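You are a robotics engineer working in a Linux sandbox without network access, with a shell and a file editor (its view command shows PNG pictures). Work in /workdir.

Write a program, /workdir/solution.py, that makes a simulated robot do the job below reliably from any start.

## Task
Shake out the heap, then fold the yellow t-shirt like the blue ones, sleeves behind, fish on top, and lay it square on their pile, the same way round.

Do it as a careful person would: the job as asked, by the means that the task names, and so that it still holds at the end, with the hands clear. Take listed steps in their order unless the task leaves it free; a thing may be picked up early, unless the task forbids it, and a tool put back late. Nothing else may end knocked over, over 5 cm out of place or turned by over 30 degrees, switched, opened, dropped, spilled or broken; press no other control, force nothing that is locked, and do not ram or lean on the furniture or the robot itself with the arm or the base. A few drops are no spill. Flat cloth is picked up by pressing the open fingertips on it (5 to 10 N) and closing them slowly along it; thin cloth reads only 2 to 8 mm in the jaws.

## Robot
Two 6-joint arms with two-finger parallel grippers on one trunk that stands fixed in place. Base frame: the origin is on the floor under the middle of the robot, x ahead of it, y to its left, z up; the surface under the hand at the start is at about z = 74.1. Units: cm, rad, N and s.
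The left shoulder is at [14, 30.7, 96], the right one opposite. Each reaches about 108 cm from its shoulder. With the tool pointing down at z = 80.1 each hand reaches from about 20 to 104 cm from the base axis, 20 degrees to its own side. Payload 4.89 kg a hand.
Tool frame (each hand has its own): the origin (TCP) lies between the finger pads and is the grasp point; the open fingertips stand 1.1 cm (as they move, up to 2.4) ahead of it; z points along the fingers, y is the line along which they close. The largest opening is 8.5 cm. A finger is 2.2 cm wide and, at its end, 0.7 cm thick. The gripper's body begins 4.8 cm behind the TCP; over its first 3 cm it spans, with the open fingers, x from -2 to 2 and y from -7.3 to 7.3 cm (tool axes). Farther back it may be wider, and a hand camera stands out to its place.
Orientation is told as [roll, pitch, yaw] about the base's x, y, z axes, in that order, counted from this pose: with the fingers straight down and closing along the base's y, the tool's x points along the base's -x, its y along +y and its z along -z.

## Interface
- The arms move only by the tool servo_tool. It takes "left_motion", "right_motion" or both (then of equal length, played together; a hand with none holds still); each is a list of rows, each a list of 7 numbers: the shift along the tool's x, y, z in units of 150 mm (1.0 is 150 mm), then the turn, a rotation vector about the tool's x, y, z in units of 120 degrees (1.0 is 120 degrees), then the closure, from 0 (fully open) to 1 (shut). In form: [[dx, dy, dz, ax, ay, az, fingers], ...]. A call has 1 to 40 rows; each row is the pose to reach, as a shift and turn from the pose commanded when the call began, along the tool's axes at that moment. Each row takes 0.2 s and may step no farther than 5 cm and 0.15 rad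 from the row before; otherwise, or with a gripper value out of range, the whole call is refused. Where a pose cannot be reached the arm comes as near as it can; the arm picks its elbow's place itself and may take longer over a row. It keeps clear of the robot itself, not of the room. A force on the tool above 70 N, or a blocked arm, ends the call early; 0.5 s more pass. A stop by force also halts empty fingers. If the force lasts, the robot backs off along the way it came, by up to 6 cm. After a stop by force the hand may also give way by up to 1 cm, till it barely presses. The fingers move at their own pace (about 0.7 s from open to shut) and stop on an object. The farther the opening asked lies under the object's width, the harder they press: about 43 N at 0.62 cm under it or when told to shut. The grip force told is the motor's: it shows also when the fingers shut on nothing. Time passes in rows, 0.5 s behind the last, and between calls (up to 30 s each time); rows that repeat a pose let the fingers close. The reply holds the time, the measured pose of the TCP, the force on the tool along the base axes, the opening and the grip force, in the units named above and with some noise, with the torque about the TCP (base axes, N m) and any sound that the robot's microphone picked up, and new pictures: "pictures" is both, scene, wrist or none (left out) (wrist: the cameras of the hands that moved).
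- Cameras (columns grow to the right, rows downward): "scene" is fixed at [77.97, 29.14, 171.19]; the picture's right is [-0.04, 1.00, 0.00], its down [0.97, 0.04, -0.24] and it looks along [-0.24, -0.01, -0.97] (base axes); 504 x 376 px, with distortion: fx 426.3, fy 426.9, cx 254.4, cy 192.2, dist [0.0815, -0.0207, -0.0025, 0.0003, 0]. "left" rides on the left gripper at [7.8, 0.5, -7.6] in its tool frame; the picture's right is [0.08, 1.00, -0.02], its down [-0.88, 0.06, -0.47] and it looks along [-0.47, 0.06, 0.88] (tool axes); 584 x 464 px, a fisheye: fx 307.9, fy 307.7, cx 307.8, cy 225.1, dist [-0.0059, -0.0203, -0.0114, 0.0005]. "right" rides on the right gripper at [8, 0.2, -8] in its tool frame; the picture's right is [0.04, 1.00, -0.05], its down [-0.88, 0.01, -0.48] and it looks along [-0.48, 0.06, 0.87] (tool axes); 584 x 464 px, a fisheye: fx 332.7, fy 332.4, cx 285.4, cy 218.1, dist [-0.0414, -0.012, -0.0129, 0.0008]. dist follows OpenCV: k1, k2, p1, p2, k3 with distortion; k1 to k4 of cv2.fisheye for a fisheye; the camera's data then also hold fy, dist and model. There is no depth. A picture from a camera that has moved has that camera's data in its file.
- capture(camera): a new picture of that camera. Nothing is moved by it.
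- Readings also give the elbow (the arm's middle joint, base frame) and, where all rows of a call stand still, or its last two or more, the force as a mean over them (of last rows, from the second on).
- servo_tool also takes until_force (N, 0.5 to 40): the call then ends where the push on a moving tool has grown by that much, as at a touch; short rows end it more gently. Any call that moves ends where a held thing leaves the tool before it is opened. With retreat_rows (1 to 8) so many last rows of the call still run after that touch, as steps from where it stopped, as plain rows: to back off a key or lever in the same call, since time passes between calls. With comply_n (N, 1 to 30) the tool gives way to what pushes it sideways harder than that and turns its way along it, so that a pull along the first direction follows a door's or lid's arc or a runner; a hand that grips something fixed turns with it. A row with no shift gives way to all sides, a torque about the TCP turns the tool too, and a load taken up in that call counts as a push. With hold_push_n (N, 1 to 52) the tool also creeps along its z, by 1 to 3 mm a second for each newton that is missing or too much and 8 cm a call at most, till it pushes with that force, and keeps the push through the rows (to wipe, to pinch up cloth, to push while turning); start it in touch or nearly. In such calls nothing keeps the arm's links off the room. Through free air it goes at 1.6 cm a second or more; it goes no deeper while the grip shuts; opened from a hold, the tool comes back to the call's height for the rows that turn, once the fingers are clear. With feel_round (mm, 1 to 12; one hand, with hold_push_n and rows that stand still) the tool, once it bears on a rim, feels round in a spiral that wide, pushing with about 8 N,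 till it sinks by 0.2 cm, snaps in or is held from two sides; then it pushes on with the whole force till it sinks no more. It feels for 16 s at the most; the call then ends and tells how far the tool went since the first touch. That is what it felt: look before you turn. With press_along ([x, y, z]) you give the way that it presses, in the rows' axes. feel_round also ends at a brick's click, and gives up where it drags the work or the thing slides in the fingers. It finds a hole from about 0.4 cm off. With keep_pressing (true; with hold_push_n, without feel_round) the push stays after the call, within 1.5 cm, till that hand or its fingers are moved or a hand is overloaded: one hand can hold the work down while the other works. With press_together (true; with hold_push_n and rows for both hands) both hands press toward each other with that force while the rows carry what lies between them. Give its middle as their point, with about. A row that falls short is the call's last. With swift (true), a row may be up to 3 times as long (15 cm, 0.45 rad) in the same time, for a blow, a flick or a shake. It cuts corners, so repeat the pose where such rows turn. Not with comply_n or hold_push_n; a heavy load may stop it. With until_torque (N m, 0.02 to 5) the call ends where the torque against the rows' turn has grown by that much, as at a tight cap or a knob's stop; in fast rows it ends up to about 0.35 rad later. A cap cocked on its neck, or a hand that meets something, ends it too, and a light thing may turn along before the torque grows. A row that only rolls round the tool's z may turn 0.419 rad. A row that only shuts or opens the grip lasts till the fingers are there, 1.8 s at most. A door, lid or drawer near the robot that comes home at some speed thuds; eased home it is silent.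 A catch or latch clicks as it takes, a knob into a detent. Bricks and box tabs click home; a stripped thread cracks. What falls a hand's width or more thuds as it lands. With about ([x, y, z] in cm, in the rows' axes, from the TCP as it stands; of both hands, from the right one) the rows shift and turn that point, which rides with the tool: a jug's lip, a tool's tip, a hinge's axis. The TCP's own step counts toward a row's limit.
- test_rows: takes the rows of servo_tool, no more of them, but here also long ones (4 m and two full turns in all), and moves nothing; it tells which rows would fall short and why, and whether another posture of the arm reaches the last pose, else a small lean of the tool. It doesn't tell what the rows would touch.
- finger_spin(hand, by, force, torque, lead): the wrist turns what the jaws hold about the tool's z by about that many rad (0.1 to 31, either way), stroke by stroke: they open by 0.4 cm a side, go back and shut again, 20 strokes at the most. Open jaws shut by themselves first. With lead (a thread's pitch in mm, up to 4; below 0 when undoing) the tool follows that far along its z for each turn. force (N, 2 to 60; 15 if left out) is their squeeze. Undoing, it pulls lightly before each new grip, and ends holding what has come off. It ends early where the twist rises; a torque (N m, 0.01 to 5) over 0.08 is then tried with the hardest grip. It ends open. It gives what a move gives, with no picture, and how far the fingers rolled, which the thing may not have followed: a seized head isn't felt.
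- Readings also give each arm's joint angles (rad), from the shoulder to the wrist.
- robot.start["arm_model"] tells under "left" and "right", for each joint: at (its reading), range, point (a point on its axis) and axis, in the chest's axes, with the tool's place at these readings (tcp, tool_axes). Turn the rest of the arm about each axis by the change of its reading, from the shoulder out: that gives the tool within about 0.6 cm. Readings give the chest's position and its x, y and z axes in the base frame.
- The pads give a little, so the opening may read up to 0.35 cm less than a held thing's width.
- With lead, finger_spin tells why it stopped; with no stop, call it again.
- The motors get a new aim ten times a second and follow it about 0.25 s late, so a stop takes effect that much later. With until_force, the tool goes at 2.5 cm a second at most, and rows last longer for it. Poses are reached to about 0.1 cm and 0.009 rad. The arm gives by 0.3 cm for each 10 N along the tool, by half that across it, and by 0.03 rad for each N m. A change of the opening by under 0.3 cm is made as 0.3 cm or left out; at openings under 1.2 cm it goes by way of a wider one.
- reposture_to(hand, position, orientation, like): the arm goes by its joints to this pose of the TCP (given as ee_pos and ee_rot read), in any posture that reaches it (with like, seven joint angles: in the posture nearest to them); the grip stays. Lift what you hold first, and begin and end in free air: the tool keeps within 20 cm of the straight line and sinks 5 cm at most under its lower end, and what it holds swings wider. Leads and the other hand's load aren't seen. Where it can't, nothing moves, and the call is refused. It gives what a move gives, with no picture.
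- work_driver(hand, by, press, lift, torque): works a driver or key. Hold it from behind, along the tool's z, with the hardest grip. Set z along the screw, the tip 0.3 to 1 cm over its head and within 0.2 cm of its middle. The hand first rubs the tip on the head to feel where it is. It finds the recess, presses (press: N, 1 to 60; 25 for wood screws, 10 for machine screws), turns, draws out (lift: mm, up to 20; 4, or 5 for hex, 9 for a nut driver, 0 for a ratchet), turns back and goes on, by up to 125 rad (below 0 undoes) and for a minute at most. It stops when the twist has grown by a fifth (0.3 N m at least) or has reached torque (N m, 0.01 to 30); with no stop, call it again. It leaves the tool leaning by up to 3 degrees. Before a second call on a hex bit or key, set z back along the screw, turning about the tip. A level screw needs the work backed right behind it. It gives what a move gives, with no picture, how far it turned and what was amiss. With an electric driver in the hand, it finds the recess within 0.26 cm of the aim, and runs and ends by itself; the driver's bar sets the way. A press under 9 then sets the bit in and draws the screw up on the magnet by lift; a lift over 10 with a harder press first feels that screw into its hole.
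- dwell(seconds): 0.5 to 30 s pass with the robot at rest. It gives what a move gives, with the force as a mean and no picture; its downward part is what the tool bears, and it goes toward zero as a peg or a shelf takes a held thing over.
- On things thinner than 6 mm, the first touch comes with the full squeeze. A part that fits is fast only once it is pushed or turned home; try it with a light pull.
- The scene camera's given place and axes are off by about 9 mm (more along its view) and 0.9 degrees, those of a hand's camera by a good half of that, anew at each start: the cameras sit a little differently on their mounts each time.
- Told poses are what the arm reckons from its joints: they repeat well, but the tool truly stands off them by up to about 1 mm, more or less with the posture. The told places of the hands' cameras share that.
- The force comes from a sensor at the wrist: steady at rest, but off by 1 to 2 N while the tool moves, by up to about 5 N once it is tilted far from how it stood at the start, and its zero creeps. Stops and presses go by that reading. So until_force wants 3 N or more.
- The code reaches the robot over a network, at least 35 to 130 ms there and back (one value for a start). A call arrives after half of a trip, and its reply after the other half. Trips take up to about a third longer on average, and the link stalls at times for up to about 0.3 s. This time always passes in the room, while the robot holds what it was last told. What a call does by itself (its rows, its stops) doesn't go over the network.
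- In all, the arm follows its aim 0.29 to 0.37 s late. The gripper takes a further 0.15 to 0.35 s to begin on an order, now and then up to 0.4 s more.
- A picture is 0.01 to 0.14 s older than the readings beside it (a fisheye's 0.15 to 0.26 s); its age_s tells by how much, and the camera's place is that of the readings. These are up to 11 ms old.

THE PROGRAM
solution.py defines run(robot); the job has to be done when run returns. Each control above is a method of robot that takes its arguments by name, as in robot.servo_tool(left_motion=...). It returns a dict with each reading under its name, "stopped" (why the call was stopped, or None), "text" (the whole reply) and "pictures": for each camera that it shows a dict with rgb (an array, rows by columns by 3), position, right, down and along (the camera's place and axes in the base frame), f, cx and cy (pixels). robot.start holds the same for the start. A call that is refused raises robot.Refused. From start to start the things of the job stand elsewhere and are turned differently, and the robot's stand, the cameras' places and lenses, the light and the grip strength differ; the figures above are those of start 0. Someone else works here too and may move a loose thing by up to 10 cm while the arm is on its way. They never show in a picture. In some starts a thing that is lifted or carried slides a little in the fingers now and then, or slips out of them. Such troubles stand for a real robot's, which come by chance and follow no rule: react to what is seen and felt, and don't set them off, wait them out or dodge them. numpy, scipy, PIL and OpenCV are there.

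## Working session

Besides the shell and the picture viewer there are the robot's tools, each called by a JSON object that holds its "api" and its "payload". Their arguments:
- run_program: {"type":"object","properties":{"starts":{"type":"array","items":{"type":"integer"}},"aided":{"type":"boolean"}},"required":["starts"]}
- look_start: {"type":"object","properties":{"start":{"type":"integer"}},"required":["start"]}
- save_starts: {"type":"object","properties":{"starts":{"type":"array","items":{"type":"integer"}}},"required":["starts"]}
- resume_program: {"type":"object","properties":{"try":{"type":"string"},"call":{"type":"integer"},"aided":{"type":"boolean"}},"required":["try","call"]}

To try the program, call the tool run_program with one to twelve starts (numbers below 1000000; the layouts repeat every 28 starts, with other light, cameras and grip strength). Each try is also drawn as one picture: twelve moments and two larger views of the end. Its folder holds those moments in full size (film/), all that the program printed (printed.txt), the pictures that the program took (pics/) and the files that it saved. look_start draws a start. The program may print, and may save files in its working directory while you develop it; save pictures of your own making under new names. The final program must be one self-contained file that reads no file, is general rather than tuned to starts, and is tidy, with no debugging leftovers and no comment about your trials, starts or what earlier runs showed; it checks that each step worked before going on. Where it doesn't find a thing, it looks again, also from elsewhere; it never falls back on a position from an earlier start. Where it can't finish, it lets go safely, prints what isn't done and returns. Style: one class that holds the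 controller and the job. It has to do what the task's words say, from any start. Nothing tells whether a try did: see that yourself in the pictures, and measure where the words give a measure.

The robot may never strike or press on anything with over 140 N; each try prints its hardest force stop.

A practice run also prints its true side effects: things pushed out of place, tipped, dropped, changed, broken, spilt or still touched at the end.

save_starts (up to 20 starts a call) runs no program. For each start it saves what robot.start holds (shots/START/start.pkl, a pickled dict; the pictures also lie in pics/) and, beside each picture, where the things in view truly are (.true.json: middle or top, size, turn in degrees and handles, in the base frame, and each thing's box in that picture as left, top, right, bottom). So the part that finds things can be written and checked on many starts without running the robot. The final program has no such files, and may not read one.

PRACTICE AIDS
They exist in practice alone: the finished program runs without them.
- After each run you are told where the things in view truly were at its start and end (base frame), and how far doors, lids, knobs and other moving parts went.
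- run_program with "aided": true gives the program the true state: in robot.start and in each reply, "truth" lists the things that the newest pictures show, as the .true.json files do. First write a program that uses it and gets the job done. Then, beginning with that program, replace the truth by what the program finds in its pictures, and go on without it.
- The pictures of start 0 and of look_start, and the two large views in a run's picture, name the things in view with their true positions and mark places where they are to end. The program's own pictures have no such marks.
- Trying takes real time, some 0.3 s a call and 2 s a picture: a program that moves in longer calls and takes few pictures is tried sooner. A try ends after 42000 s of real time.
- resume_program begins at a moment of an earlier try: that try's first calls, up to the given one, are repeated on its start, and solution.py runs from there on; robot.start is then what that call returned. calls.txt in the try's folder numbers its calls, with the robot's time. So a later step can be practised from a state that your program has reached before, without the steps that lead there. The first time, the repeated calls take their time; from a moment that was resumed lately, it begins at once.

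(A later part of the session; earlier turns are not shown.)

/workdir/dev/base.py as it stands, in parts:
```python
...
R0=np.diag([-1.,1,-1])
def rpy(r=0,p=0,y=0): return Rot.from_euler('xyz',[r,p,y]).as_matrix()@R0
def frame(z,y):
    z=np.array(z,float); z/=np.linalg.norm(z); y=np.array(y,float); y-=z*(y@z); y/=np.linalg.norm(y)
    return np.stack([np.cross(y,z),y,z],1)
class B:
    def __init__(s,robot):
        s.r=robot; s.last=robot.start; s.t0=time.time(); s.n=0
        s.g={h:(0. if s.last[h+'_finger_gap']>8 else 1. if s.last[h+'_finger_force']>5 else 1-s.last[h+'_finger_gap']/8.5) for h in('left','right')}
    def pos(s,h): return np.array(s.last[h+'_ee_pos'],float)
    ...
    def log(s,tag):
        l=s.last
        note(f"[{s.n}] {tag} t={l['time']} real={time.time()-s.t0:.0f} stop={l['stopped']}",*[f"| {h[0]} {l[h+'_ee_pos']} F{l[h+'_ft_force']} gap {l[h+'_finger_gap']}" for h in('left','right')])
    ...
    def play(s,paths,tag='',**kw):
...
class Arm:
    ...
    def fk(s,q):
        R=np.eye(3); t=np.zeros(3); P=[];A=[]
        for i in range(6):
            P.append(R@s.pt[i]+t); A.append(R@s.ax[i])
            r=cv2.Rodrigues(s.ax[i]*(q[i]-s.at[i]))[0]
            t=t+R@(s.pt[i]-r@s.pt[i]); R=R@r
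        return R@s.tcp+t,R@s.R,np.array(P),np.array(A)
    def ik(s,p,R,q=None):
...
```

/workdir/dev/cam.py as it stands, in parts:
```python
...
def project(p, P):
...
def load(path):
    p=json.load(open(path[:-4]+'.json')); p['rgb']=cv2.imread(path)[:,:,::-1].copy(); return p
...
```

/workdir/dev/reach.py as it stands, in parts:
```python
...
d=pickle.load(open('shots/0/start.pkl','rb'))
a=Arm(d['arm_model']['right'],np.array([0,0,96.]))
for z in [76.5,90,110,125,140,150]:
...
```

View /workdir/v/a.png

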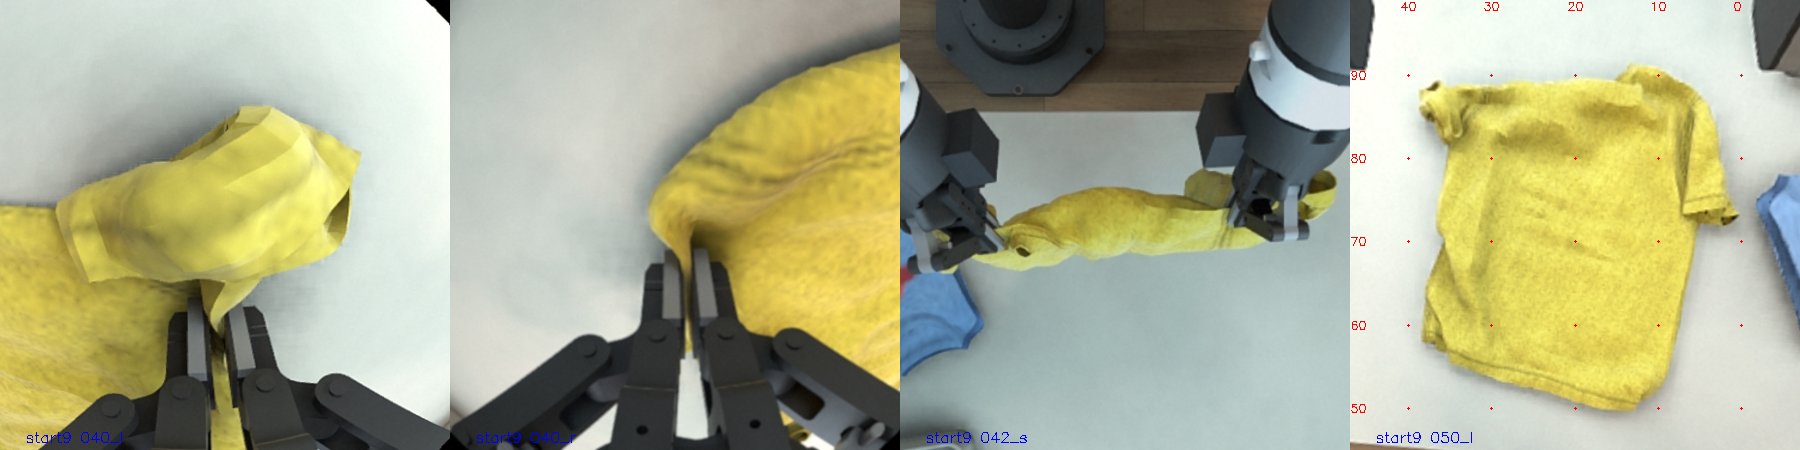

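```bash
cd /workdir; cat > dev/m.py <<'E'
import sys,glob; sys.path.insert(0,'dev')
from cam import *
import scipy.ndimage as ni
L=[]
for s in range(28):
    d=pickle.load(open(f'shots/{s}/start.pkl','rb')); t=json.load(open(f'shots/{s}/pics/000_scene.true.json'))['things']
    zt=t[1]['centre'][2]-3.1; pc=np.array(t[1]['centre'][:2]); yaw=np.radians(t[1]['yaw']+90)
    A=np.radians(np.arange(-30,30.1,.5))[:,None,None]; X=np.arange(25,65,.25)[None,:,None]
    sc=0
    for cam in ['left','right']:
        p=d['pictures'][cam]; g=np.log(cv2.GaussianBlur(p['rgb'][:,:,2].astype('f4'),(0,0),1)+10)
        Y=(p['position'][1]+np.arange(-30,30,1.))[None,None,:]
        P=np.stack(np.broadcast_arrays(X-np.tan(A)*(Y-30),Y,zt),-1)
        u,v,ok=project(p,P); G=ni.map_coordinates(g,[v,u],order=1)
        sc=sc+(np.clip(G[:,4:]-G[:,:-4],-.4,.4)*(ok[:,4:]&ok[:,:-4])).sum(2)
    i,j=np.unravel_index(sc.argmax(),sc.shape); a=A[i,0,0]; o=np.array([X[0,j+2,0],30])
    U=np.array([np.cos(a),np.sin(a)]); V=np.array([-U[1],U[0]])
    pu=np.array([np.cos(yaw),np.sin(yaw)]); pv=np.array([-pu[1],pu[0]])
    C=np.array([pc+i*11.5*pu+j*9.5*pv for i in(-1,1) for j in(-1,1)])
    RB=np.array([6,-42]); LB=np.array([6,42]); o=o+V*((RB-o)@V)
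    vm=((C-o)@V).max()+.5
    r=lambda u,v:np.linalg.norm(o+u*U+v*V-RB)
    print(f"{s:2d} ang {np.degrees(a):5.1f} Rbase u {(RB-o)@U:5.1f} Lbase {(LB-o)@U:5.1f},{(LB-o)@V:5.1f} pile u {(pc-o)@U:4.1f} v {(pc-o)@V:4.1f} yaw {np.degrees(yaw-a):5.1f} left {vm:4.1f} | r diag {r(38,vm+3):5.1f} sh far {r(43,vm+15):5.1f} sh near {r(5,vm+15):5.1f} hem far {r(43,vm+8):5.1f} | Lpile {np.linalg.norm(C-LB,axis=1).max():.0f}")
    L.append((o,a))
pickle.dump(L,open('dev/edges.pkl','wb'))
E
python3 dev/m.py
```

```text
 0 ang   0.5 Rbase u -37.6 Lbase -36.9, 84.0 pile u 28.4 v 46.8 yaw  -0.5 left 56.9 | r diag  96.5 sh far 108.0 sh near  83.6 hem far 103.5 | Lpile 90
 1 ang  -2.5 Rbase u -32.6 Lbase -36.2, 83.9 pile u 17.7 v 45.1 yaw  -8.5 left 56.7 | r diag  92.5 sh far 104.2 sh near  81.0 hem far  99.5 | Lpile 81
 2 ang -11.5 Rbase u -27.5 Lbase -44.3, 82.3 pile u 23.3 v 32.4 yaw -12.5 left 44.7 | r diag  81.0 sh far  92.4 sh near  68.0 hem far  88.0 | Lpile 98
 3 ang   4.5 Rbase u -40.0 Lbase -33.5, 83.7 pile u 20.9 v 48.0 yaw -22.5 left 61.6 | r diag 101.3 sh far 113.0 sh near  88.9 hem far 108.4 | Lpile 78
 4 ang   3.0 Rbase u -40.2 Lbase -35.8, 83.9 pile u 26.4 v 37.0 yaw  -1.0 left 47.2 | r diag  92.9 sh far 103.9 sh near  76.9 hem far  99.8 | Lpile 93
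 5 ang   7.5 Rbase u -41.4 Lbase -30.4, 83.3 pile u 20.1 v 47.0 yaw   7.5 left 58.4 | r diag 100.3 sh far 111.8 sh near  86.8 hem far 107.4 | Lpile 77
 6 ang  -3.5 Rbase u -34.5 Lbase -39.7, 83.8 pile u 20.5 v 49.0 yaw -11.5 left 61.2 | r diag  96.8 sh far 108.7 sh near  85.8 hem far 103.9 | Lpile 84
 7 ang  -9.5 Rbase u -30.3 Lbase -44.1, 82.8 pile u 29.6 v 40.9 yaw  -9.5 left 52.7 | r diag  88.1 sh far  99.8 sh near  76.3 hem far  95.2 | Lpile 99
 8 ang  -3.0 Rbase u -35.2 Lbase -39.6, 83.9 pile u 23.7 v 42.7 yaw  17.0 left 55.7 | r diag  93.8 sh far 105.4 sh near  81.3 hem far 100.8 | Lpile 90
 9 ang  -6.0 Rbase u -30.8 Lbase -39.5, 83.5 pile u 28.4 v 35.0 yaw  26.0 left 49.1 | r diag  86.2 sh far  97.7 sh near  73.4 hem far  93.3 | Lpile 98
10 ang -15.0 Rbase u -22.7 Lbase -44.4, 81.1 pile u 27.3 v 54.3 yaw -22.0 left 67.9 | r diag  93.3 sh far 105.7 sh near  87.4 hem far 100.4 | Lpile 89
11 ang   8.0 Rbase u -42.5 Lbase -30.8, 83.2 pile u 25.2 v 38.8 yaw -29.0 left 53.1 | r diag  98.1 sh far 109.3 sh near  83.0 hem far 105.1 | Lpile 85
12 ang   1.0 Rbase u -36.5 Lbase -35.0, 84.0 pile u 17.8 v 49.8 yaw -23.0 left 63.5 | r diag  99.9 sh far 111.7 sh near  88.8 hem far 106.9 | Lpile 76
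13 ang  -8.5 Rbase u -34.9 Lbase -47.3, 83.1 pile u 20.4 v 46.4 yaw -22.5 left 60.1 | r diag  96.3 sh far 108.1 sh near  85.0 hem far 103.4 | Lpile 90
14 ang   6.5 Rbase u -39.7 Lbase -30.2, 83.5 pile u 18.7 v 43.2 yaw  -8.5 left 54.8 | r diag  96.8 sh far 108.2 sh near  82.9 hem far 103.8 | Lpile 78
15 ang  10.5 Rbase u -41.4 Lbase -26.1, 82.6 pile u 19.5 v 28.9 yaw -14.5 left 41.5 | r diag  91.0 sh far 101.5 sh near  73.1 hem far  97.8 | Lpile 85
16 ang  -9.5 Rbase u -27.8 Lbase -41.7, 82.8 pile u 31.5 v 43.6 yaw -12.5 left 55.9 | r diag  88.3 sh far 100.2 sh near  78.1 hem far  95.4 | Lpile 97
17 ang   8.0 Rbase u -42.2 Lbase -30.5, 83.2 pile u 28.3 v 31.4 yaw -27.0 left 45.6 | r diag  93.8 sh far 104.5 sh near  76.8 hem far 100.7 | Lpile 92
18 ang  -5.0 Rbase u -35.8 Lbase -43.1, 83.7 pile u 30.1 v 46.6 yaw  33.0 left 61.4 | r diag  97.9 sh far 109.7 sh near  86.6 hem far 105.0 | Lpile 96
19 ang  -8.5 Rbase u -27.9 Lbase -40.3, 83.1 pile u 17.5 v 58.5 yaw   0.5 left 68.6 | r diag  97.3 sh far 109.6 sh near  89.8 hem far 104.4 | Lpile 77
20 ang   2.5 Rbase u -35.1 Lbase -31.4, 83.9 pile u 23.8 v 52.4 yaw -21.5 left 65.9 | r diag 100.5 sh far 112.5 sh near  90.3 hem far 107.6 | Lpile 77
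21 ang  -3.5 Rbase u -34.3 Lbase -39.4, 83.8 pile u 18.4 v 56.6 yaw -22.5 left 70.3 | r diag 102.9 sh far 115.1 sh near  93.9 hem far 110.0 | Lpile 76
22 ang -14.5 Rbase u -23.6 Lbase -44.6, 81.3 pile u 26.4 v 43.6 yaw  -3.5 left 54.3 | r diag  84.1 sh far  96.1 sh near  75.0 hem far  91.2 | Lpile 95
23 ang   1.0 Rbase u -39.8 Lbase -38.3, 84.0 pile u 24.4 v 35.8 yaw   2.0 left 46.2 | r diag  92.0 sh far 102.9 sh near  75.8 hem far  98.9 | Lpile 94
24 ang   4.5 Rbase u -38.3 Lbase -31.7, 83.7 pile u 20.0 v 43.2 yaw -10.5 left 55.1 | r diag  95.9 sh far 107.3 sh near  82.4 hem far 102.9 | Lpile 80
25 ang  11.0 Rbase u -43.4 Lbase -27.4, 82.5 pile u 23.4 v 29.0 yaw -32.0 left 43.6 | r diag  93.8 sh far 104.4 sh near  76.0 hem far 100.7 | Lpile 88
26 ang   3.5 Rbase u -39.3 Lbase -34.2, 83.8 pile u 23.4 v 49.5 yaw   7.5 left 60.9 | r diag 100.3 sh far 112.0 sh near  87.9 hem far 107.3 | Lpile 82
27 ang  11.0 Rbase u -41.2 Lbase -25.2, 82.5 pile u 21.3 v 44.3 yaw -32.0 left 58.9 | r diag 100.6 sh far 112.1 sh near  87.2 hem far 107.6 | Lpile 73
```

```bash
cd /workdir; mkdir -p src; cat > src/a_core.py <<'E'
"""Shakes out the yellow t-shirt, folds it like the blue ones and lays it on their pile.

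Lengths are in cm and angles in rad, in the base frame. A hand's pose is the vector
[x, y, z, yaw, lean_x, lean_y, closure]: the fingers point down, turned by yaw, and are then tipped
toward the lean vector by its length.
"""
import cv2
import numpy as np
from scipy import ndimage, optimize
from scipy.spatial import cKDTree
from scipy.spatial.transform import Rotation

LEFT, RIGHT = HANDS = ("left", "right")
UP = np.array([0.0, 0.0, 1.0])
FINGERS_DOWN = np.diag([-1.0, 1.0, -1.0])
FULL_GAP = 8.5
YAW_RANGE = {LEFT: (-1.75, 2.3), RIGHT: (-1.6, 2.9)}
CELL = 0.2  # side of a cell of the maps of the table


def unit(vector):
    return np.asarray(vector, float) / (np.linalg.norm(vector) + 1e-12)


def heading(angle):
    return np.array([np.cos(angle), np.sin(angle)])


def bearing(vector):
    return float(np.arctan2(vector[1], vector[0]))


def left_of(vector):
    return np.array([-vector[1], vector[0]])


def wrapped(angle, period=2 * np.pi):
    return (angle + period / 2) % period - period / 2


def distance(a, b):
    return float(np.linalg.norm(np.subtract(a, b)))


class ShirtFolder:
    def __init__(self, robot):
        self.robot = robot
        self.reading = robot.start
        self.closure = {hand: 0.0 for hand in HANDS}
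        chest = np.array(robot.start["chest position"], float)
        self.base = {hand: chest + robot.start["arm_model"][hand]["point"][0] for hand in HANDS}
        self.table = chest[2] - 22.0  # a working height to look at, until the top has been touched
        self.white = {}
        self.mount_error = np.zeros(6)
        self.origin = self.ahead = self.side = None
        self.pile = None

    # ---------------------------------------------------------------- moving

    @staticmethod
    def axes(pose):
        tipped = Rotation.from_rotvec([pose[5], -pose[4], 0.0]) * Rotation.from_rotvec(UP * pose[3])
        return tipped.as_matrix() @ FINGERS_DOWN

    @staticmethod
    def fingertips(gap):
        """How far the fingertips stand ahead of the TCP at this opening."""
        link = 5.715
        return 2.4 - link * (1 - np.sqrt(1 - (gap / (2 * link) - 0.103) ** 2))

    def pose(self, hand):
        axes = Rotation.from_euler("xyz", self.reading[hand + "_ee_rot"]).as_matrix() @ FINGERS_DOWN
        lean = unit(axes[:2, 2]) * np.arccos(np.clip(-axes[2, 2], -1, 1))
        upright = Rotation.from_rotvec([-lean[1], lean[0], 0.0]).as_matrix() @ axes
        middle = np.mean(YAW_RANGE[hand])
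        yaw = middle + wrapped(bearing(-upright[:, 0]) - middle)
        return np.array([*self.reading[hand + "_ee_pos"], yaw, *lean, self.closure[hand]])

    def over(self, spot, height, yaw=0.0, lean=(0.0, 0.0), closure=0.0):
        """The pose at this height over a spot of the table."""
        return np.array([spot[0], spot[1], self.table + height, yaw, lean[0], lean[1], closure])

    @staticmethod
    def moved(pose, by=(0.0, 0.0), rise=0.0, closure=None):
        pose = pose + [by[0], by[1], rise, 0, 0, 0, 0]
        if closure is not None:
            pose[6] = closure
        return pose

    def gap(self, hand):
        return self.reading[hand + "_finger_gap"]

    def holds(self, hand):
        return self.closure[hand] == 1 and self.gap(hand) > 0.05

    def outward(self, hand, spot):
        return unit(np.asarray(spot)[:2] - self.base[hand][:2])

    def spare_reach(self, hand, place, leans):
        """How much farther the arm could stretch with its TCP at this place, for each of the leans."""
        tilt = np.linalg.norm(leans, axis=1, keepdims=True) + 1e-9
        fingers = np.hstack([leans * np.sin(tilt) / tilt, -np.cos(tilt)])
        wrist = place - 24.2 * fingers - self.base[hand]
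        offset = 13.4 if hand == LEFT else -13.4
        radius = np.maximum(np.hypot(wrist[:, 0], wrist[:, 1]), 14.0)
        pan = np.arctan2(wrist[:, 1], wrist[:, 0]) + np.arcsin(offset / radius)
        normal = np.stack([-np.sin(pan), np.cos(pan), 0 * pan], 1)
        link = np.cross(fingers, normal)
        link *= 10.0 / np.linalg.norm(link, axis=1, keepdims=True)
        return 80.8 - np.linalg.norm(wrist - link + offset * normal, axis=1)

    def within_reach(self, hand, pose, toward=None, most=1.3):
        """The pose with the least further lean that reaches it, and the reach that is then to spare."""
        toward = self.outward(hand, pose) if toward is None else toward
        leans = pose[4:6] + np.arange(0, most + 0.005, 0.01)[:, None] * toward
        spare = self.spare_reach(hand, pose[:3], leans)
        best = int(np.argmax(np.minimum(spare, 0)))
        return np.array([*pose[:4], *leans[best], pose[6]]), spare[best]

    def path(self, ways, pace, turn):
        """Rows of poses through the waypoints, in step for all hands that move."""
        rows = {hand: [] for hand in ways}
        last = {hand: self.pose(hand) for hand in ways}
        shares = np.linspace(0, 1, 25)
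        count = len(next(iter(ways.values())))
        for leg, step in enumerate(np.broadcast_to(pace, count)):
            lines, cost = {}, np.full(len(shares) - 1, 1e-6)
            for hand in ways:
                goal = ways[hand][leg]
                lines[hand] = np.array([self.within_reach(hand, last[hand] + share * (goal - last[hand]))[0]
                                        for share in shares])
                change = np.diff(lines[hand], axis=0)
                turning = np.abs(change[:, 3]) + np.linalg.norm(change[:, 4:6], axis=1)
                turns = Rotation.from_matrix([self.axes(pose) for pose in lines[hand]]) if turning.any() else None
                turning = (turns[:-1].inv() * turns[1:]).magnitude() if turning.any() else turning
                cost = np.max([cost, np.linalg.norm(change[:, :3], axis=1) / step, turning / turn], axis=0)
                last[hand] = goal
            total = np.concatenate([[0], np.cumsum(cost)])
            marks = np.linspace(0, total[-1], int(np.ceil(total[-1])) + 1)[1:]
            for hand, line in lines.items():
                rows[hand] += list(np.stack([np.interp(marks, total, column) for column in line.T], 1))
        return rows

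    def move(self, ways, pace=4.6, swift=False, **options):
        """Takes the hands through their waypoints; tells whether they got to the end."""
        ways = {hand: np.atleast_2d(way) for hand, way in ways.items()}
        rows = self.path(ways, pace, 0.4 if swift else 0.135)
        for first in range(0, len(next(iter(rows.values()))), 40):
            motions = {}
            for hand, poses in rows.items():
                start = self.pose(hand)
                into_tool = self.axes(start).T
                motions[hand + "_motion"] = [
                    [*(into_tool @ (pose[:3] - start[:3]) / 15).tolist(),
                     *(Rotation.from_matrix(into_tool @ self.axes(pose)).as_rotvec(degrees=True) / 120).tolist(),
                     float(np.clip(round(pose[6], 4), 0, 1))]
                    for pose in poses[first:first + 40]]
                self.closure[hand] = motions[hand + "_motion"][-1][6]
            self.reading = self.robot.servo_tool(**motions, **options, **({"swift": True} if swift else {}))
            if self.reading["stopped"]:
                return False
        return True

    def set_jaws(self, hand, closure):
        self.closure[hand] = closure
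        self.reading = self.robot.servo_tool(**{hand + "_motion": [[0.0] * 6 + [closure]]})

    # ---------------------------------------------------------------- seeing

    def picture(self, hand):
        """A picture of a hand's camera, with the tool's axes at that moment."""
        reply = self.robot.capture(camera=hand)
        return dict(reply["pictures"][hand], hand=hand, tool=self.axes(self.pose(hand)))

    def project(self, picture, points, mount_error=None):
        """Column and row at which a hand's fisheye shows the points, and whether it shows them."""
        if mount_error is None:
            mount_error = self.mount_error * (picture["hand"] == LEFT)
        twist = Rotation.from_rotvec(picture["tool"] @ mount_error[3:]).as_matrix()
        camera = twist @ np.stack([picture["right"], picture["down"], picture["along"]], 1)
        local = (points - picture["position"] - picture["tool"] @ mount_error[:3]) @ camera
        radius = np.hypot(local[..., 0], local[..., 1]) + 1e-9
        angle = np.arctan2(radius, local[..., 2])
        scale = angle * np.polyval([*picture["dist"][::-1], 1.0], angle * angle) / radius
        column = picture["cx"] + picture["f"] * scale * local[..., 0]
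        row = picture["cy"] + picture["fy"] * scale * local[..., 1]
        rows, columns = picture["rgb"].shape[:2]
        return column, row, (angle < 1.0) & (column >= 0) & (column <= columns - 1) & (row >= 0) & (row <= rows - 1)

    def tints(self, picture):
        """Per pixel: red over green, green over blue and brightness, as logarithms against the table's colour."""
        levels = np.log((cv2.GaussianBlur(picture["rgb"].astype(np.float32), (0, 0), 0.7)
                         / self.white[picture["hand"]] + 0.03).astype(np.float32))
        return np.dstack([levels[..., 0] - levels[..., 1], levels[..., 1] - levels[..., 2], levels[..., 1]])

    @staticmethod
    def is_yellow(tints):
        return (tints[..., 1] > 0.36) & (tints[..., 1] > 1.5 * tints[..., 0]) & (tints[..., 0] > -0.1)

    @staticmethod
    def is_red(tints):
        return (tints[..., 0] > 0.4) & (tints[..., 0] - tints[..., 1] > 0.3)

    @staticmethod
    def is_blue(tints):
        return tints[..., 0] + tints[..., 1] < -0.24

    @staticmethod
    def largest(mask):
        labels, count = ndimage.label(mask)
        return labels == 1 + np.argmax(np.bincount(labels.ravel())[1:]) if count else mask

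    def top_view(self, picture, middle, half, height, cell=CELL):
        """The picture's tints on a level plane: the cells' places, their tints, and which cells are in view."""
        steps = np.arange(-half, half, cell)
        spots = np.stack(np.meshgrid(middle[0] + steps, middle[1] + steps, indexing="ij"), -1)
        column, row, seen = self.project(picture, np.dstack([spots, np.full(spots.shape[:2], self.table + height)]))
        tints = cv2.remap(self.tints(picture), column.astype(np.float32), row.astype(np.float32), cv2.INTER_LINEAR)
        return spots, tints * seen[..., None], seen

    def spot(self, depth, offset):
        """The spot that lies so deep behind the table's near edge and so far left of the right arm's foot."""
        return self.origin + depth * self.ahead + offset * self.side

    def depth(self, spots):
        return (spots - self.origin) @ self.ahead

    def offset(self, spots):
        return (spots - self.origin) @ self.side

    def viewpoint(self, hand, spot, height, yaw=0.0):
        """A pose from which the hand's camera sees the spot from above, clear of the fingers."""
        pose = self.over(spot + 3 * heading(yaw), height, yaw, -0.2 * heading(yaw))
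        while self.within_reach(hand, pose, most=0.15)[1] < 0:
            pose = self.moved(pose, -self.outward(hand, pose), -0.3)
        return pose

    def rest_pose(self):
        """Where the right hand waits, out of the left one's way."""
        return self.over(self.base[RIGHT][:2] + [46.0, 22.0], 30.0, 0.7)

    def look_from(self, hand, pose, **others):
        ways = {name: [goal] * 3 for name, goal in {hand: pose, **others}.items()}
        self.move(ways)
        return self.picture(hand)

E
cat > src/b_survey.py <<'E'
    # ---------------------------------------------------------------- the table and the pile

    def survey(self):
        """Finds the table's colour, near edge and height, and the pile."""
        spots = {LEFT: self.base[LEFT][:2] + [54.0, 0.0], RIGHT: self.base[RIGHT][:2] + [52.0, 38.0]}
        self.move({hand: [self.viewpoint(hand, spots[hand], 42.0)] * 3 for hand in HANDS})
        pictures = {hand: self.picture(hand) for hand in HANDS}
        for hand in HANDS:
            self.white[hand] = self.table_colour(pictures[hand], spots[hand] + [8.0, 8.0])
        self.find_edge(pictures.values())
        self.move({RIGHT: self.rest_pose()})
        self.touch_table(pictures[LEFT])
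        self.find_edge(pictures.values())
        for picture in (pictures[RIGHT], pictures[LEFT], None):
            self.pile = self.pile_in(picture or self.picture(RIGHT), self.spot(30.0, 45.0), 45.0, 4.0)
            if self.pile:
                break
        else:
            raise RuntimeError("the pile of blue t-shirts was not found")
        self.calibrate()
        self.locate_pile()

    def table_colour(self, picture, middle):
        steps = np.arange(-18.0, 18.0)
        points = np.stack(np.meshgrid(middle[0] + steps, middle[1] + steps, [self.table]), -1).reshape(-1, 3)
        column, row, seen = self.project(picture, points)
        colours = picture["rgb"][row[seen].astype(int), column[seen].astype(int)].astype(float)
        palest = colours.min(1)
        pale = colours[palest >= np.percentile(palest, 60)]
        unclipped = pale[pale.max(1) < 252]
        return np.median(unclipped if len(unclipped) > 40 else pale, axis=0)

    def find_edge(self, pictures):
        """The table's near edge is the line with the clearest step from dark floor to pale top."""
        slants = np.radians(np.arange(-30, 30.1, 0.5))
        depths = np.arange(20.0, 66.0, 0.25)
        score = 0
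        for picture in pictures:
            paleness = np.log(cv2.GaussianBlur(picture["rgb"].min(2).astype(np.float32), (0, 0), 1) + 10)
            y = picture["position"][1] + np.arange(-30.0, 30.0)
            x = depths[None, :, None] - np.tan(slants)[:, None, None] * (y - 25.0)
            column, row, seen = self.project(picture, np.stack(np.broadcast_arrays(x, y, self.table), -1))
            level = ndimage.map_coordinates(paleness, [row, column], order=1)
            score = score + (np.clip(level[:, 4:] - level[:, :-4], -0.4, 0.4) * (seen[:, 4:] & seen[:, :-4])).sum(2)
        slant, depth = np.unravel_index(np.argmax(score), score.shape)
        self.ahead = heading(slants[slant])
        self.side = left_of(self.ahead)
        on_edge = np.array([depths[depth + 2], 25.0])
        self.origin = on_edge + self.side * ((self.base[RIGHT][:2] - on_edge) @ self.side)

    def touch_table(self, picture):
        """Feels for the table's top at a bare spot."""
        spots, tints, seen = self.top_view(picture, self.spot(20.0, self.offset(self.base[LEFT][:2])), 32.0, 0.0, 0.5)
        bare = seen & (np.abs(tints[..., :2]).max(2) < 0.2) & (tints[..., 2] > -0.7) & (self.depth(spots) > 0)
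        room = ndimage.distance_transform_edt(np.pad(ndimage.binary_closing(bare), 1))[1:-1, 1:-1]
        spot = spots[np.unravel_index(np.argmax(room), room.shape)]
        low = self.over(spot, 5.5, closure=0.5)
        self.move({LEFT: [self.moved(low, rise=14.0), low]})
        self.move({LEFT: self.moved(low, rise=-5.9)}, pace=0.15, until_force=5)
        if not self.reading["stopped"]:
            raise RuntimeError("the table's top was not felt")
        self.table = self.pose(LEFT)[2] - self.fingertips(self.gap(LEFT)) - 0.05
        self.move({LEFT: self.moved(self.pose(LEFT), rise=20.0)})

    def pile_in(self, picture, middle, half, height):
        """The top blue shirt as the picture shows it, or None."""
        spots, tints, _ = self.top_view(picture, middle, half, height)
        blue = ndimage.binary_opening(self.is_blue(tints) & (tints[..., 2] > -1.3), iterations=2)
        shirt = ndimage.binary_fill_holes(self.largest(blue & (self.depth(spots) > -3)))
        fish = self.largest(self.is_red(tints) & shirt)
        if shirt.sum() * CELL ** 2 < 200 or fish.sum() * CELL ** 2 < 10:
            return None
        centre, _, angle = cv2.minAreaRect(spots[shirt].astype(np.float32))
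        along = max((heading(np.radians(angle + quarter)) for quarter in (0, 90)),
                    key=lambda direction: np.ptp(spots[shirt] @ direction))
        redness = np.clip(tints[..., 0], 0, 0.5) * ndimage.binary_dilation(fish, iterations=4)
        return dict(centre=np.array(centre), along=along * np.sign(along @ self.ahead), height=height,
                    length=np.ptp(spots[shirt] @ along), width=np.ptp(spots[shirt] @ left_of(along)),
                    fish=np.tensordot(redness, spots, 2) / redness.sum())

    def calibrate(self):
        """Sights the pile's fish from several sides, for its height and for how the left camera really sits."""
        for _ in range(3):
            sightings = []
            for yaw, height in ((0.0, 36.0), (-1.6, 30.0), (-1.6, 17.0), (0.0, 17.0), (1.6, 17.0), (1.6, 30.0)):
                picture = self.look_from(LEFT, self.viewpoint(LEFT, self.pile["fish"], height, yaw))
                spots, tints, _ = self.top_view(picture, self.pile["fish"], 18.0, self.pile["height"], 0.1)
                fish = ndimage.binary_dilation(self.largest(self.is_red(tints)), iterations=8)
                rim = ndimage.binary_dilation(fish, iterations=8) & ~fish
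                if fish.sum() > 1500 and self.is_blue(tints)[rim].mean() > 0.85:
                    redness = np.clip(tints[..., 0], 0, 0.5) * fish
                    self.pile["fish"] = np.tensordot(redness, spots, 2) / redness.sum()
                    place = np.array([*self.pile["fish"], self.table + self.pile["height"]])
                    sightings.append((picture, np.array(self.project(picture, place)[:2])))
            if len(sightings) < 3:
                continue

            def misfit(guess):
                errors = [np.array(self.project(picture, guess[:3], guess[3:])[:2]) - pixel
                          for picture, pixel in sightings]
                return np.concatenate([*errors, 0.4 * guess[3:] / ([0.3] * 3 + [0.006] * 3)])

            fit = optimize.least_squares(misfit, [*place, *np.zeros(6)], x_scale=[1] * 6 + [0.02] * 3)
            self.note("calib", len(sightings), fit.x.round(3), fit.fun.round(2))
            if np.abs(fit.fun).max() < 3.0:
                self.mount_error = fit.x[3:]
                self.pile["height"] = fit.x[2] - self.table
                return

    def locate_pile(self):
        for height, yaw in ((36.0, 0.0), (44.0, -0.6), (44.0, 0.6)):
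            picture = self.look_from(LEFT, self.viewpoint(LEFT, self.pile["fish"], height, yaw))
            pile = self.pile_in(picture, self.pile["fish"], 32.0, self.pile["height"] - 0.7)
            if pile:
                self.pile = dict(pile, height=self.pile["height"])
                self.note("pile", self.pile)
                return
        raise RuntimeError("the pile of blue t-shirts was not found")

    def pile_border(self):
        """The offset at which the free part of the table begins."""
        pile = self.pile
        return self.offset(pile["centre"]) + 0.5 * (
            pile["length"] * abs(pile["along"] @ self.side) + pile["width"] * abs(pile["along"] @ self.ahead))

E
cat > src/c_air.py <<'E'
    # ---------------------------------------------------------------- picking cloth off the table

    def cloth_in(self, picture, middle, height=0.7):
        """The yellow shirt as the picture shows it on the table, or None."""
        spots, tints, seen = self.top_view(picture, middle, 48.0, height)
        on_table = self.depth(spots) > -0.5
        yellow = ndimage.binary_opening(self.is_yellow(tints) & on_table)
        warm = (tints[..., 0] > 0.2) & (tints[..., 0] + tints[..., 1] > 0.35) & (self.depth(spots) > 1.5)
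        red = ndimage.binary_opening(self.is_red(tints) & on_table)
        mask = ndimage.binary_fill_holes(self.largest(yellow | red | ndimage.binary_opening(warm, iterations=2)))
        if (mask & yellow).sum() * CELL ** 2 < 60:
            return None
        contours, _ = cv2.findContours(mask.astype(np.uint8), cv2.RETR_EXTERNAL, cv2.CHAIN_APPROX_NONE)
        cells = max(contours, key=len)[:, 0]
        outline = ndimage.gaussian_filter1d(spots[cells[:, 1], cells[:, 0]], 1.5, axis=0, mode="wrap")
        return dict(spots=spots, tints=tints, mask=mask, outline=outline, area=mask.sum() * CELL ** 2,
                    centre=spots[mask].mean(0), fish=spots[red & mask], picture=picture)

    def find_cloth(self, near, height=0.7):
        """Looks for the yellow shirt from above, first at this spot, until it is in the middle of the view."""
        border = self.pile_border()
        elsewhere = [self.spot(25.0, border + 25.0), self.spot(25.0, border - 5.0), self.spot(35.0, border + 55.0)]
        for _ in range(6):
            picture = self.look_from(LEFT, self.viewpoint(LEFT, near, 44.0, bearing(self.ahead)),
                                     right=self.rest_pose())
            cloth = self.cloth_in(picture, near, height)
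            if cloth and distance(cloth["centre"], near) < 9:
                return cloth
            if not cloth and not elsewhere:
                break
            near = cloth["centre"] if cloth else elsewhere.pop(0)
        raise RuntimeError("the yellow t-shirt was not found on the table")

    def ground(self, spot, margin=0.0):
        """The height of what lies under a spot: the pile's or none."""
        away = np.asarray(spot)[:2] - self.pile["centre"]
        inside = (abs(away @ self.pile["along"]) < self.pile["length"] / 2 + margin
                  and abs(away @ left_of(self.pile["along"])) < self.pile["width"] / 2 + margin)
        return self.pile["height"] if inside else 0.0

    def is_clear(self, pose):
        """Whether the camera and the knuckles stay off the table and the pile."""
        corners = np.array([[10.0, 2.3, -6.6], [10.0, -2.3, -6.6], [0.0, 6.5, -4.0], [0.0, -6.5, -4.0]])
        return all(corner[2] > self.table + self.ground(corner, 1.5) + 0.8
                   for corner in pose[:3] + corners @ self.axes(pose).T)

    def pinch_pose(self, hand, spot, across, gap=4.0, height=0.1, yaw_near=None, play=0.0):
        """The pose that sets the open fingertips astride the spot, closing along across give or take play."""
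        low, high = YAW_RANGE[hand]
        yaw_near = (low + high) / 2 if yaw_near is None else yaw_near
        wanted = yaw_near + wrapped(bearing(across) - np.pi / 2 - yaw_near, np.pi)
        for swerve in sorted(np.arange(-play, play + 0.01, 0.2), key=abs):
            for yaw in wanted + swerve + np.array([0, -np.pi, np.pi]):
                if not low <= yaw <= high:
                    continue
                toward = heading(yaw) * np.sign(heading(yaw) @ self.outward(hand, spot))
                for tilt in np.arange(0, 0.71, 0.05):
                    ahead = self.fingertips(gap)
                    pose = self.over(spot - toward * ahead * np.sin(tilt) * 0.6,
                                     height + ahead * np.cos(tilt) + 1.1 * np.sin(tilt),
                                     yaw, toward * tilt, 1 - gap / FULL_GAP)
                    if self.within_reach(hand, pose, most=0)[1] > 0.4 and self.is_clear(pose):
                        return pose
        return None

    def pinch(self, poses, lift=2.5):
        """Presses the open fingertips on the cloth, closes them along it and lifts a little."""
        above = {hand: self.moved(pose, rise=9.0) for hand, pose in poses.items()}
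        self.move({hand: [self.moved(pose, rise=5.0), pose] for hand, pose in above.items()})
        ways = {}
        for hand, pose in poses.items():
            gap = FULL_GAP * (1 - pose[6])
            ways[hand] = [self.moved(pose, rise=rise) for rise in (2.5, 0.6, 0.0)]
            for count, share in enumerate((0.8, 0.6, 0.4, 0.2, 0.0, 0.0, 0.0)):
                rise = (self.fingertips(gap * share) - self.fingertips(gap)) * np.cos(np.linalg.norm(pose[4:6]))
                rub = 0.06 * (-1) ** count * heading(pose[3])
                ways[hand].append(self.moved(pose, rub, rise, 1 - gap * share / FULL_GAP))
            ways[hand] += [self.moved(ways[hand][-1], rise=0.15), self.moved(ways[hand][-1], rise=lift)]
        return self.move(ways) and all(self.holds(hand) for hand in poses)

    # ---------------------------------------------------------------- shaking out

    def hanging_spot(self):
        """A spot well over the table that both hands reach, as far from the pile as they can."""
        offset = self.pile_border() + 15.0
        while distance(self.spot(24.0, offset), self.base[RIGHT][:2]) > 87.0:
            offset -= 1.0
        return self.spot(24.0, offset)

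    def side_pose(self, hand, place, swerve, back=0.0, closure=0.0):
        """The hand nearly level, pointing at the place from so far back."""
        yaw = bearing(self.outward(hand, self.hanging_spot())) + swerve - (0.5 if hand == LEFT else 0.0)
        tilt = 1.33 - 0.008 * back
        return np.array([*(place[:2] - back * heading(yaw)), place[2], yaw, *(tilt * heading(yaw)), closure])

    def lowest_tip(self, pictures, top):
        """The lowest end of the cloth that hangs from top: of all that every picture shows as cloth."""
        step = 0.5
        across = np.arange(-20, 20.1, step)
        heights = np.arange(max(top[2] - 58, self.table + 12), top[2] - 12, step)
        masks = []
        for picture in pictures:
            tints = self.tints(picture)
            yellow = self.largest(ndimage.binary_opening(self.is_yellow(tints)))
            masks.append(ndimage.binary_dilation(yellow, iterations=4))
        level = np.stack(np.meshgrid(top[0] + across, top[1] + across, [0.0], indexing="ij"), -1).reshape(-1, 3)
        found = []
        for height in heights:
            points = level + UP * height
            for picture, mask in zip(pictures, masks):
                column, row, seen = self.project(picture, points)
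                points = points[seen][mask[row[seen].round().astype(int), column[seen].round().astype(int)]]
            found = found + [points] if len(points) >= 3 else []
            if len(found) == 10:
                break
        else:
            return None
        tip = np.median(found[0], axis=0)
        tip = found[0][np.argmin(np.linalg.norm(found[0] - tip, axis=1))]
        for points in found[1:5]:
            gaps = np.linalg.norm(points - tip, axis=1)
            tip = points[gaps < gaps.min() + 2.0].mean(0)
        return tip, np.vstack(found)

    def take_lowest(self, hand, holder, eye):
        """The free hand looks at the hanging shirt from three sides and takes its lowest end."""
        swerves = [0.55, 0.0, -0.55] if hand == RIGHT else [-0.55, 0.0, 0.5]
        for attempt in range(3):
            pictures = []
            for swerve in swerves:
                if pictures or attempt:
                    self.move({hand: [self.side_pose(hand, eye, swerve, 24.0)] * 2}, pace=6.0, swift=True)
                pictures.append(self.picture(hand))
            found = self.lowest_tip(pictures, self.pose(holder)[:3])
            if not self.holds(holder):
                return False
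            if found is None:
                swerves.reverse()
                continue
            tip, cloth = found

            def in_the_way(swerve):
                local = (cloth - tip) @ self.axes(self.side_pose(hand, tip, swerve))
                swept = (np.abs(local[:, 1]) < 5) & (local[:, 2] < 3) & (local[:, 0] > -1.8)
                return np.sum(swept & (np.linalg.norm(local, axis=1) > 2.5)) + 20 * abs(swerve - swerves[-1])

            swerve = min(np.linspace(swerves[0], swerves[-1], 5), key=in_the_way)
            self.note("tip", hand, tip.round(1), swerve)
            self.move({hand: [self.side_pose(hand, tip, swerve, back, 0.2) * [1, 1, 1, 1, 1, 1, 1]
                              for back in (11.0, 1.5, -0.3)]})
            self.set_jaws(hand, 1.0)
            if self.holds(hand):
                return self.holds(holder)
            self.move({hand: self.side_pose(hand, tip, swerve, 14.0)})
            eye = np.array([*eye[:2], tip[2] + 3.0])
            swerves.reverse()
        return False

    def hang_by_two_ends(self):
        """From a hold of the left hand, the hands in turn take the lowest end. Gives their distance, or None."""
        spot = self.hanging_spot()
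        held = self.pose(LEFT)
        toward = {hand: self.outward(hand, spot) for hand in HANDS}
        high = self.over(spot, 66.0, held[3], 0.7 * toward[LEFT], 1.0)
        eye = np.array([*spot, self.table + 35.0])
        watch = self.side_pose(RIGHT, eye, 0.55, 24.0)
        self.move({LEFT: [self.moved(held, rise=22.0), high], RIGHT: [watch, watch]})
        if not self.holds(LEFT) or not self.take_lowest(RIGHT, LEFT, eye):
            return None
        right = self.over(spot - 7 * toward[RIGHT], 56.0, bearing(toward[RIGHT]), 1.05 * toward[RIGHT], 1.0)
        left = self.over(spot + 16 * self.side, 54.0, held[3] / 2 - 0.4, 0.8 * heading(bearing(toward[LEFT]) - 0.5), 1.0)
        if not self.move({LEFT: left, RIGHT: right}) or not self.holds(RIGHT):
            return None
        self.set_jaws(LEFT, 0.0)
        eye = np.array([*spot, self.table + 29.0])
        high = self.over(spot - 2 * toward[RIGHT], 70.0, right[3], right[4:6], 1.0)
        self.move({LEFT: [self.moved(left, 10 * self.side, closure=0.0), *[self.side_pose(LEFT, eye, -0.55, 24.0)] * 2],
                   RIGHT: [(right + high) / 2, high, high]})
        if not self.holds(RIGHT) or not self.take_lowest(LEFT, RIGHT, eye):
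            return None
        return distance(self.pose(LEFT)[:3], self.pose(RIGHT)[:3])

    def pair(self, middle, across, span, height, yaws):
        """Poses of both hands holding the cloth, the left one toward across."""
        return {hand: self.over(middle + sign * span / 2 * across, height, yaws[hand], closure=1.0)
                for hand, sign in ((LEFT, 1), (RIGHT, -1))}

    def carry(self, stations, **options):
        """Moves both hands through pairs of poses; tells whether both still hold the cloth."""
        arrived = self.move({hand: [station[hand] for station in stations] for hand in HANDS}, **options)
        return arrived and all(self.holds(hand) for hand in HANDS)

    def shake(self):
        now = {hand: self.pose(hand) for hand in HANDS}
        strokes = [(-3.0, 5.0), (0.0, -6.0), (-3.0, 5.0), (0.0, -6.0), (-3.0, 5.0), (0.0, 0.0)]
        return self.carry([{hand: self.moved(now[hand], by * self.ahead, rise) for hand in HANDS}
                           for by, rise in strokes], pace=14.0, swift=True)

    def let_go(self, directions, gap=3.5):
        """Opens the hands where they are and draws them off the cloth in these directions."""
        ways = {}
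        for hand, direction in directions.items():
            pose = self.moved(self.pose(hand), closure=1 - gap / FULL_GAP)
            ways[hand] = [self.moved(pose, by * direction, rise) for by, rise in
                          ((0.15, 0.0), (0.3, 0.0), (0.45, 0.0), (0.8, 0.1), (2.0, 0.6), (3.0, 3.0), (3.0, 12.0))]
        self.move(ways)

    def lay_away(self, span, hang, yaws):
        """Shakes the shirt between the hands and lays it down with its free edge toward the robot."""
        offset = self.pile_border() + 4.0 + span / 2 + max(0.0, 42.0 - span) / 3
        end = hang + 7.0
        stations = [self.pair(self.spot(depth, offset), self.side, span, height, yaws) for depth, height in
                    ((14.0, hang + 16.0), (2.0, hang + 7.0), (6.0, hang + 1.5), (end - 3.0, 6.0), (end, 4.0))]
        for station in stations[-2:]:
            while not self.is_clear(self.within_reach(RIGHT, station[RIGHT])[0]):
                station[RIGHT][2] += 0.5
        if not (self.carry(stations[:1]) and self.shake() and self.carry(stations[1:])):
            return None
        self.let_go({LEFT: unit(self.ahead + self.side), RIGHT: -self.side}, gap=5.0)
        return self.spot(end - hang / 2, offset)

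E
cat > dev/harness.py <<'E'


# ================= development harness =================
import time as _time, pickle as _pickle, traceback as _tb
class _Proxy:
    def __init__(s,robot):
        s.r=robot; s.start=robot.start; s.Refused=robot.Refused; s.n=0; s.t0=_time.time(); s.f=open('log.txt','w'); s.truth=None; s.pics=0; s.job=None; s.blue=None; s.states={}; s.take(robot.start)
    def note(s,*a): print(*a,file=s.f,flush=True)
    def take(s,rep):
        s.truth=None
        for t in rep.get('truth') or []:
            if 'yellow' in t['name']: s.truth=t
            elif s.blue is None or t['centre'][2]>s.blue['centre'][2]-.5: s.blue=t
    def __getattr__(s,name):
        fn=getattr(s.r,name)
        def call(**kw):
            who='<'.join([f.name for f in _tb.extract_stack()[::-1] if f.name not in('call','move','carry','picture','look_from')][:2])
            rep=fn(**kw); s.n+=1
            if name=='capture':
                s.take(rep); s.pics+=1; t=s.truth
                s.note(f"[{s.n}] pic#{s.pics} {kw['camera']} {who}",t and (t['own_corners'],t['neck'],t['lies_open']))
            elif 'left_ee_pos' in rep:
                s.note(f"[{s.n}] {who} rows={max([len(v) for v in kw.values() if isinstance(v,list)]+[0])} t={rep['time']} real={_time.time()-s.t0:.0f}",*[f"| {h[0]} {np.round(rep[h+'_ee_pos'],1).tolist()} Fz {rep[h+'_ft_force'][2]} gap {rep[h+'_finger_gap']}" for h in HANDS if h+'_motion' in kw],'STOP '+rep['stopped'] if rep['stopped'] else '')
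                extra=[l for l in rep['text'].split('\n') if not l.startswith(('time','left_','right_','chest','left joints','right joints','stopped','pictures','truth'))]
                if extra: s.note('    TEXT',extra)
            if s.job is not None:
                s.states[s.n]=_pickle.loads(_pickle.dumps(dict({k:v for k,v in s.job.__dict__.items() if k not in('robot','reading','note')},_truth=s.truth,_blue=s.blue,_pic=s.pics if name=='capture' else None,_reading={k:v for k,v in s.job.reading.items() if k!='pictures'})))
            return rep
        return call
def run(robot):
    p=_Proxy(robot); job=Dev(p); job.note=p.note; p.job=job
    try: job.dev()
    except Exception: p.note(_tb.format_exc()); print('EXC',_tb.format_exc()[-200:])
    _pickle.dump(p.states,open('states.pkl','wb'))
E
cat > dev/x1.py <<'E'
class Dev(ShirtFolder):
    def dev(s):
        s.survey(); s.note('table',s.table,'blue',s.robot.blue,'ahead',s.ahead,s.origin)
        c=s.find_cloth(s.spot(28,s.pile_border()+20),4.0)
        spot=s.hanging_spot(); eye=np.array([*spot,s.table+35])
        p=s.over(c['centre'],6.2,0,closure=.35)
        s.move({LEFT:s.moved(p,rise=12),RIGHT:s.side_pose(RIGHT,eye,.55,30)})
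        s.move({LEFT:[p]+[s.moved(p,rise=.15*i,closure=1) for i in range(1,6)]+[s.moved(p,rise=4,closure=1)]})
        if not s.holds(LEFT): return s.note('FAIL heap')
        span=s.hang_by_two_ends()
        if not span: return s.note('FAIL hang')
        s.note('span',span)
        a=bearing(s.ahead)
        m=s.lay_away(span+2.5,30,{LEFT:a-1.4,RIGHT:a+1.4})
        if m is None: return s.note('FAIL lay')
        for rnd in range(2):
            c=s.find_cloth(m); t=s.robot.truth; oc=np.array(t['own_corners'])[:,:2]; N=np.array(t['neck'][:2]); O=c['outline']
            dep=s.depth(oc); s.note('LAY',rnd,'depths',dep.round(),s.depth(N).round(),'area',c['area'],'fish',len(c['fish'])*.04)
            if max(dep[:2])<18 and distance(*oc[:2])>20:
                kind='hem'; P=[O[np.argmin(np.linalg.norm(O-q,axis=1))] for q in oc[:2]]
            elif np.linalg.norm(O-N,axis=1).min()<4.5 and s.depth(N)<28:
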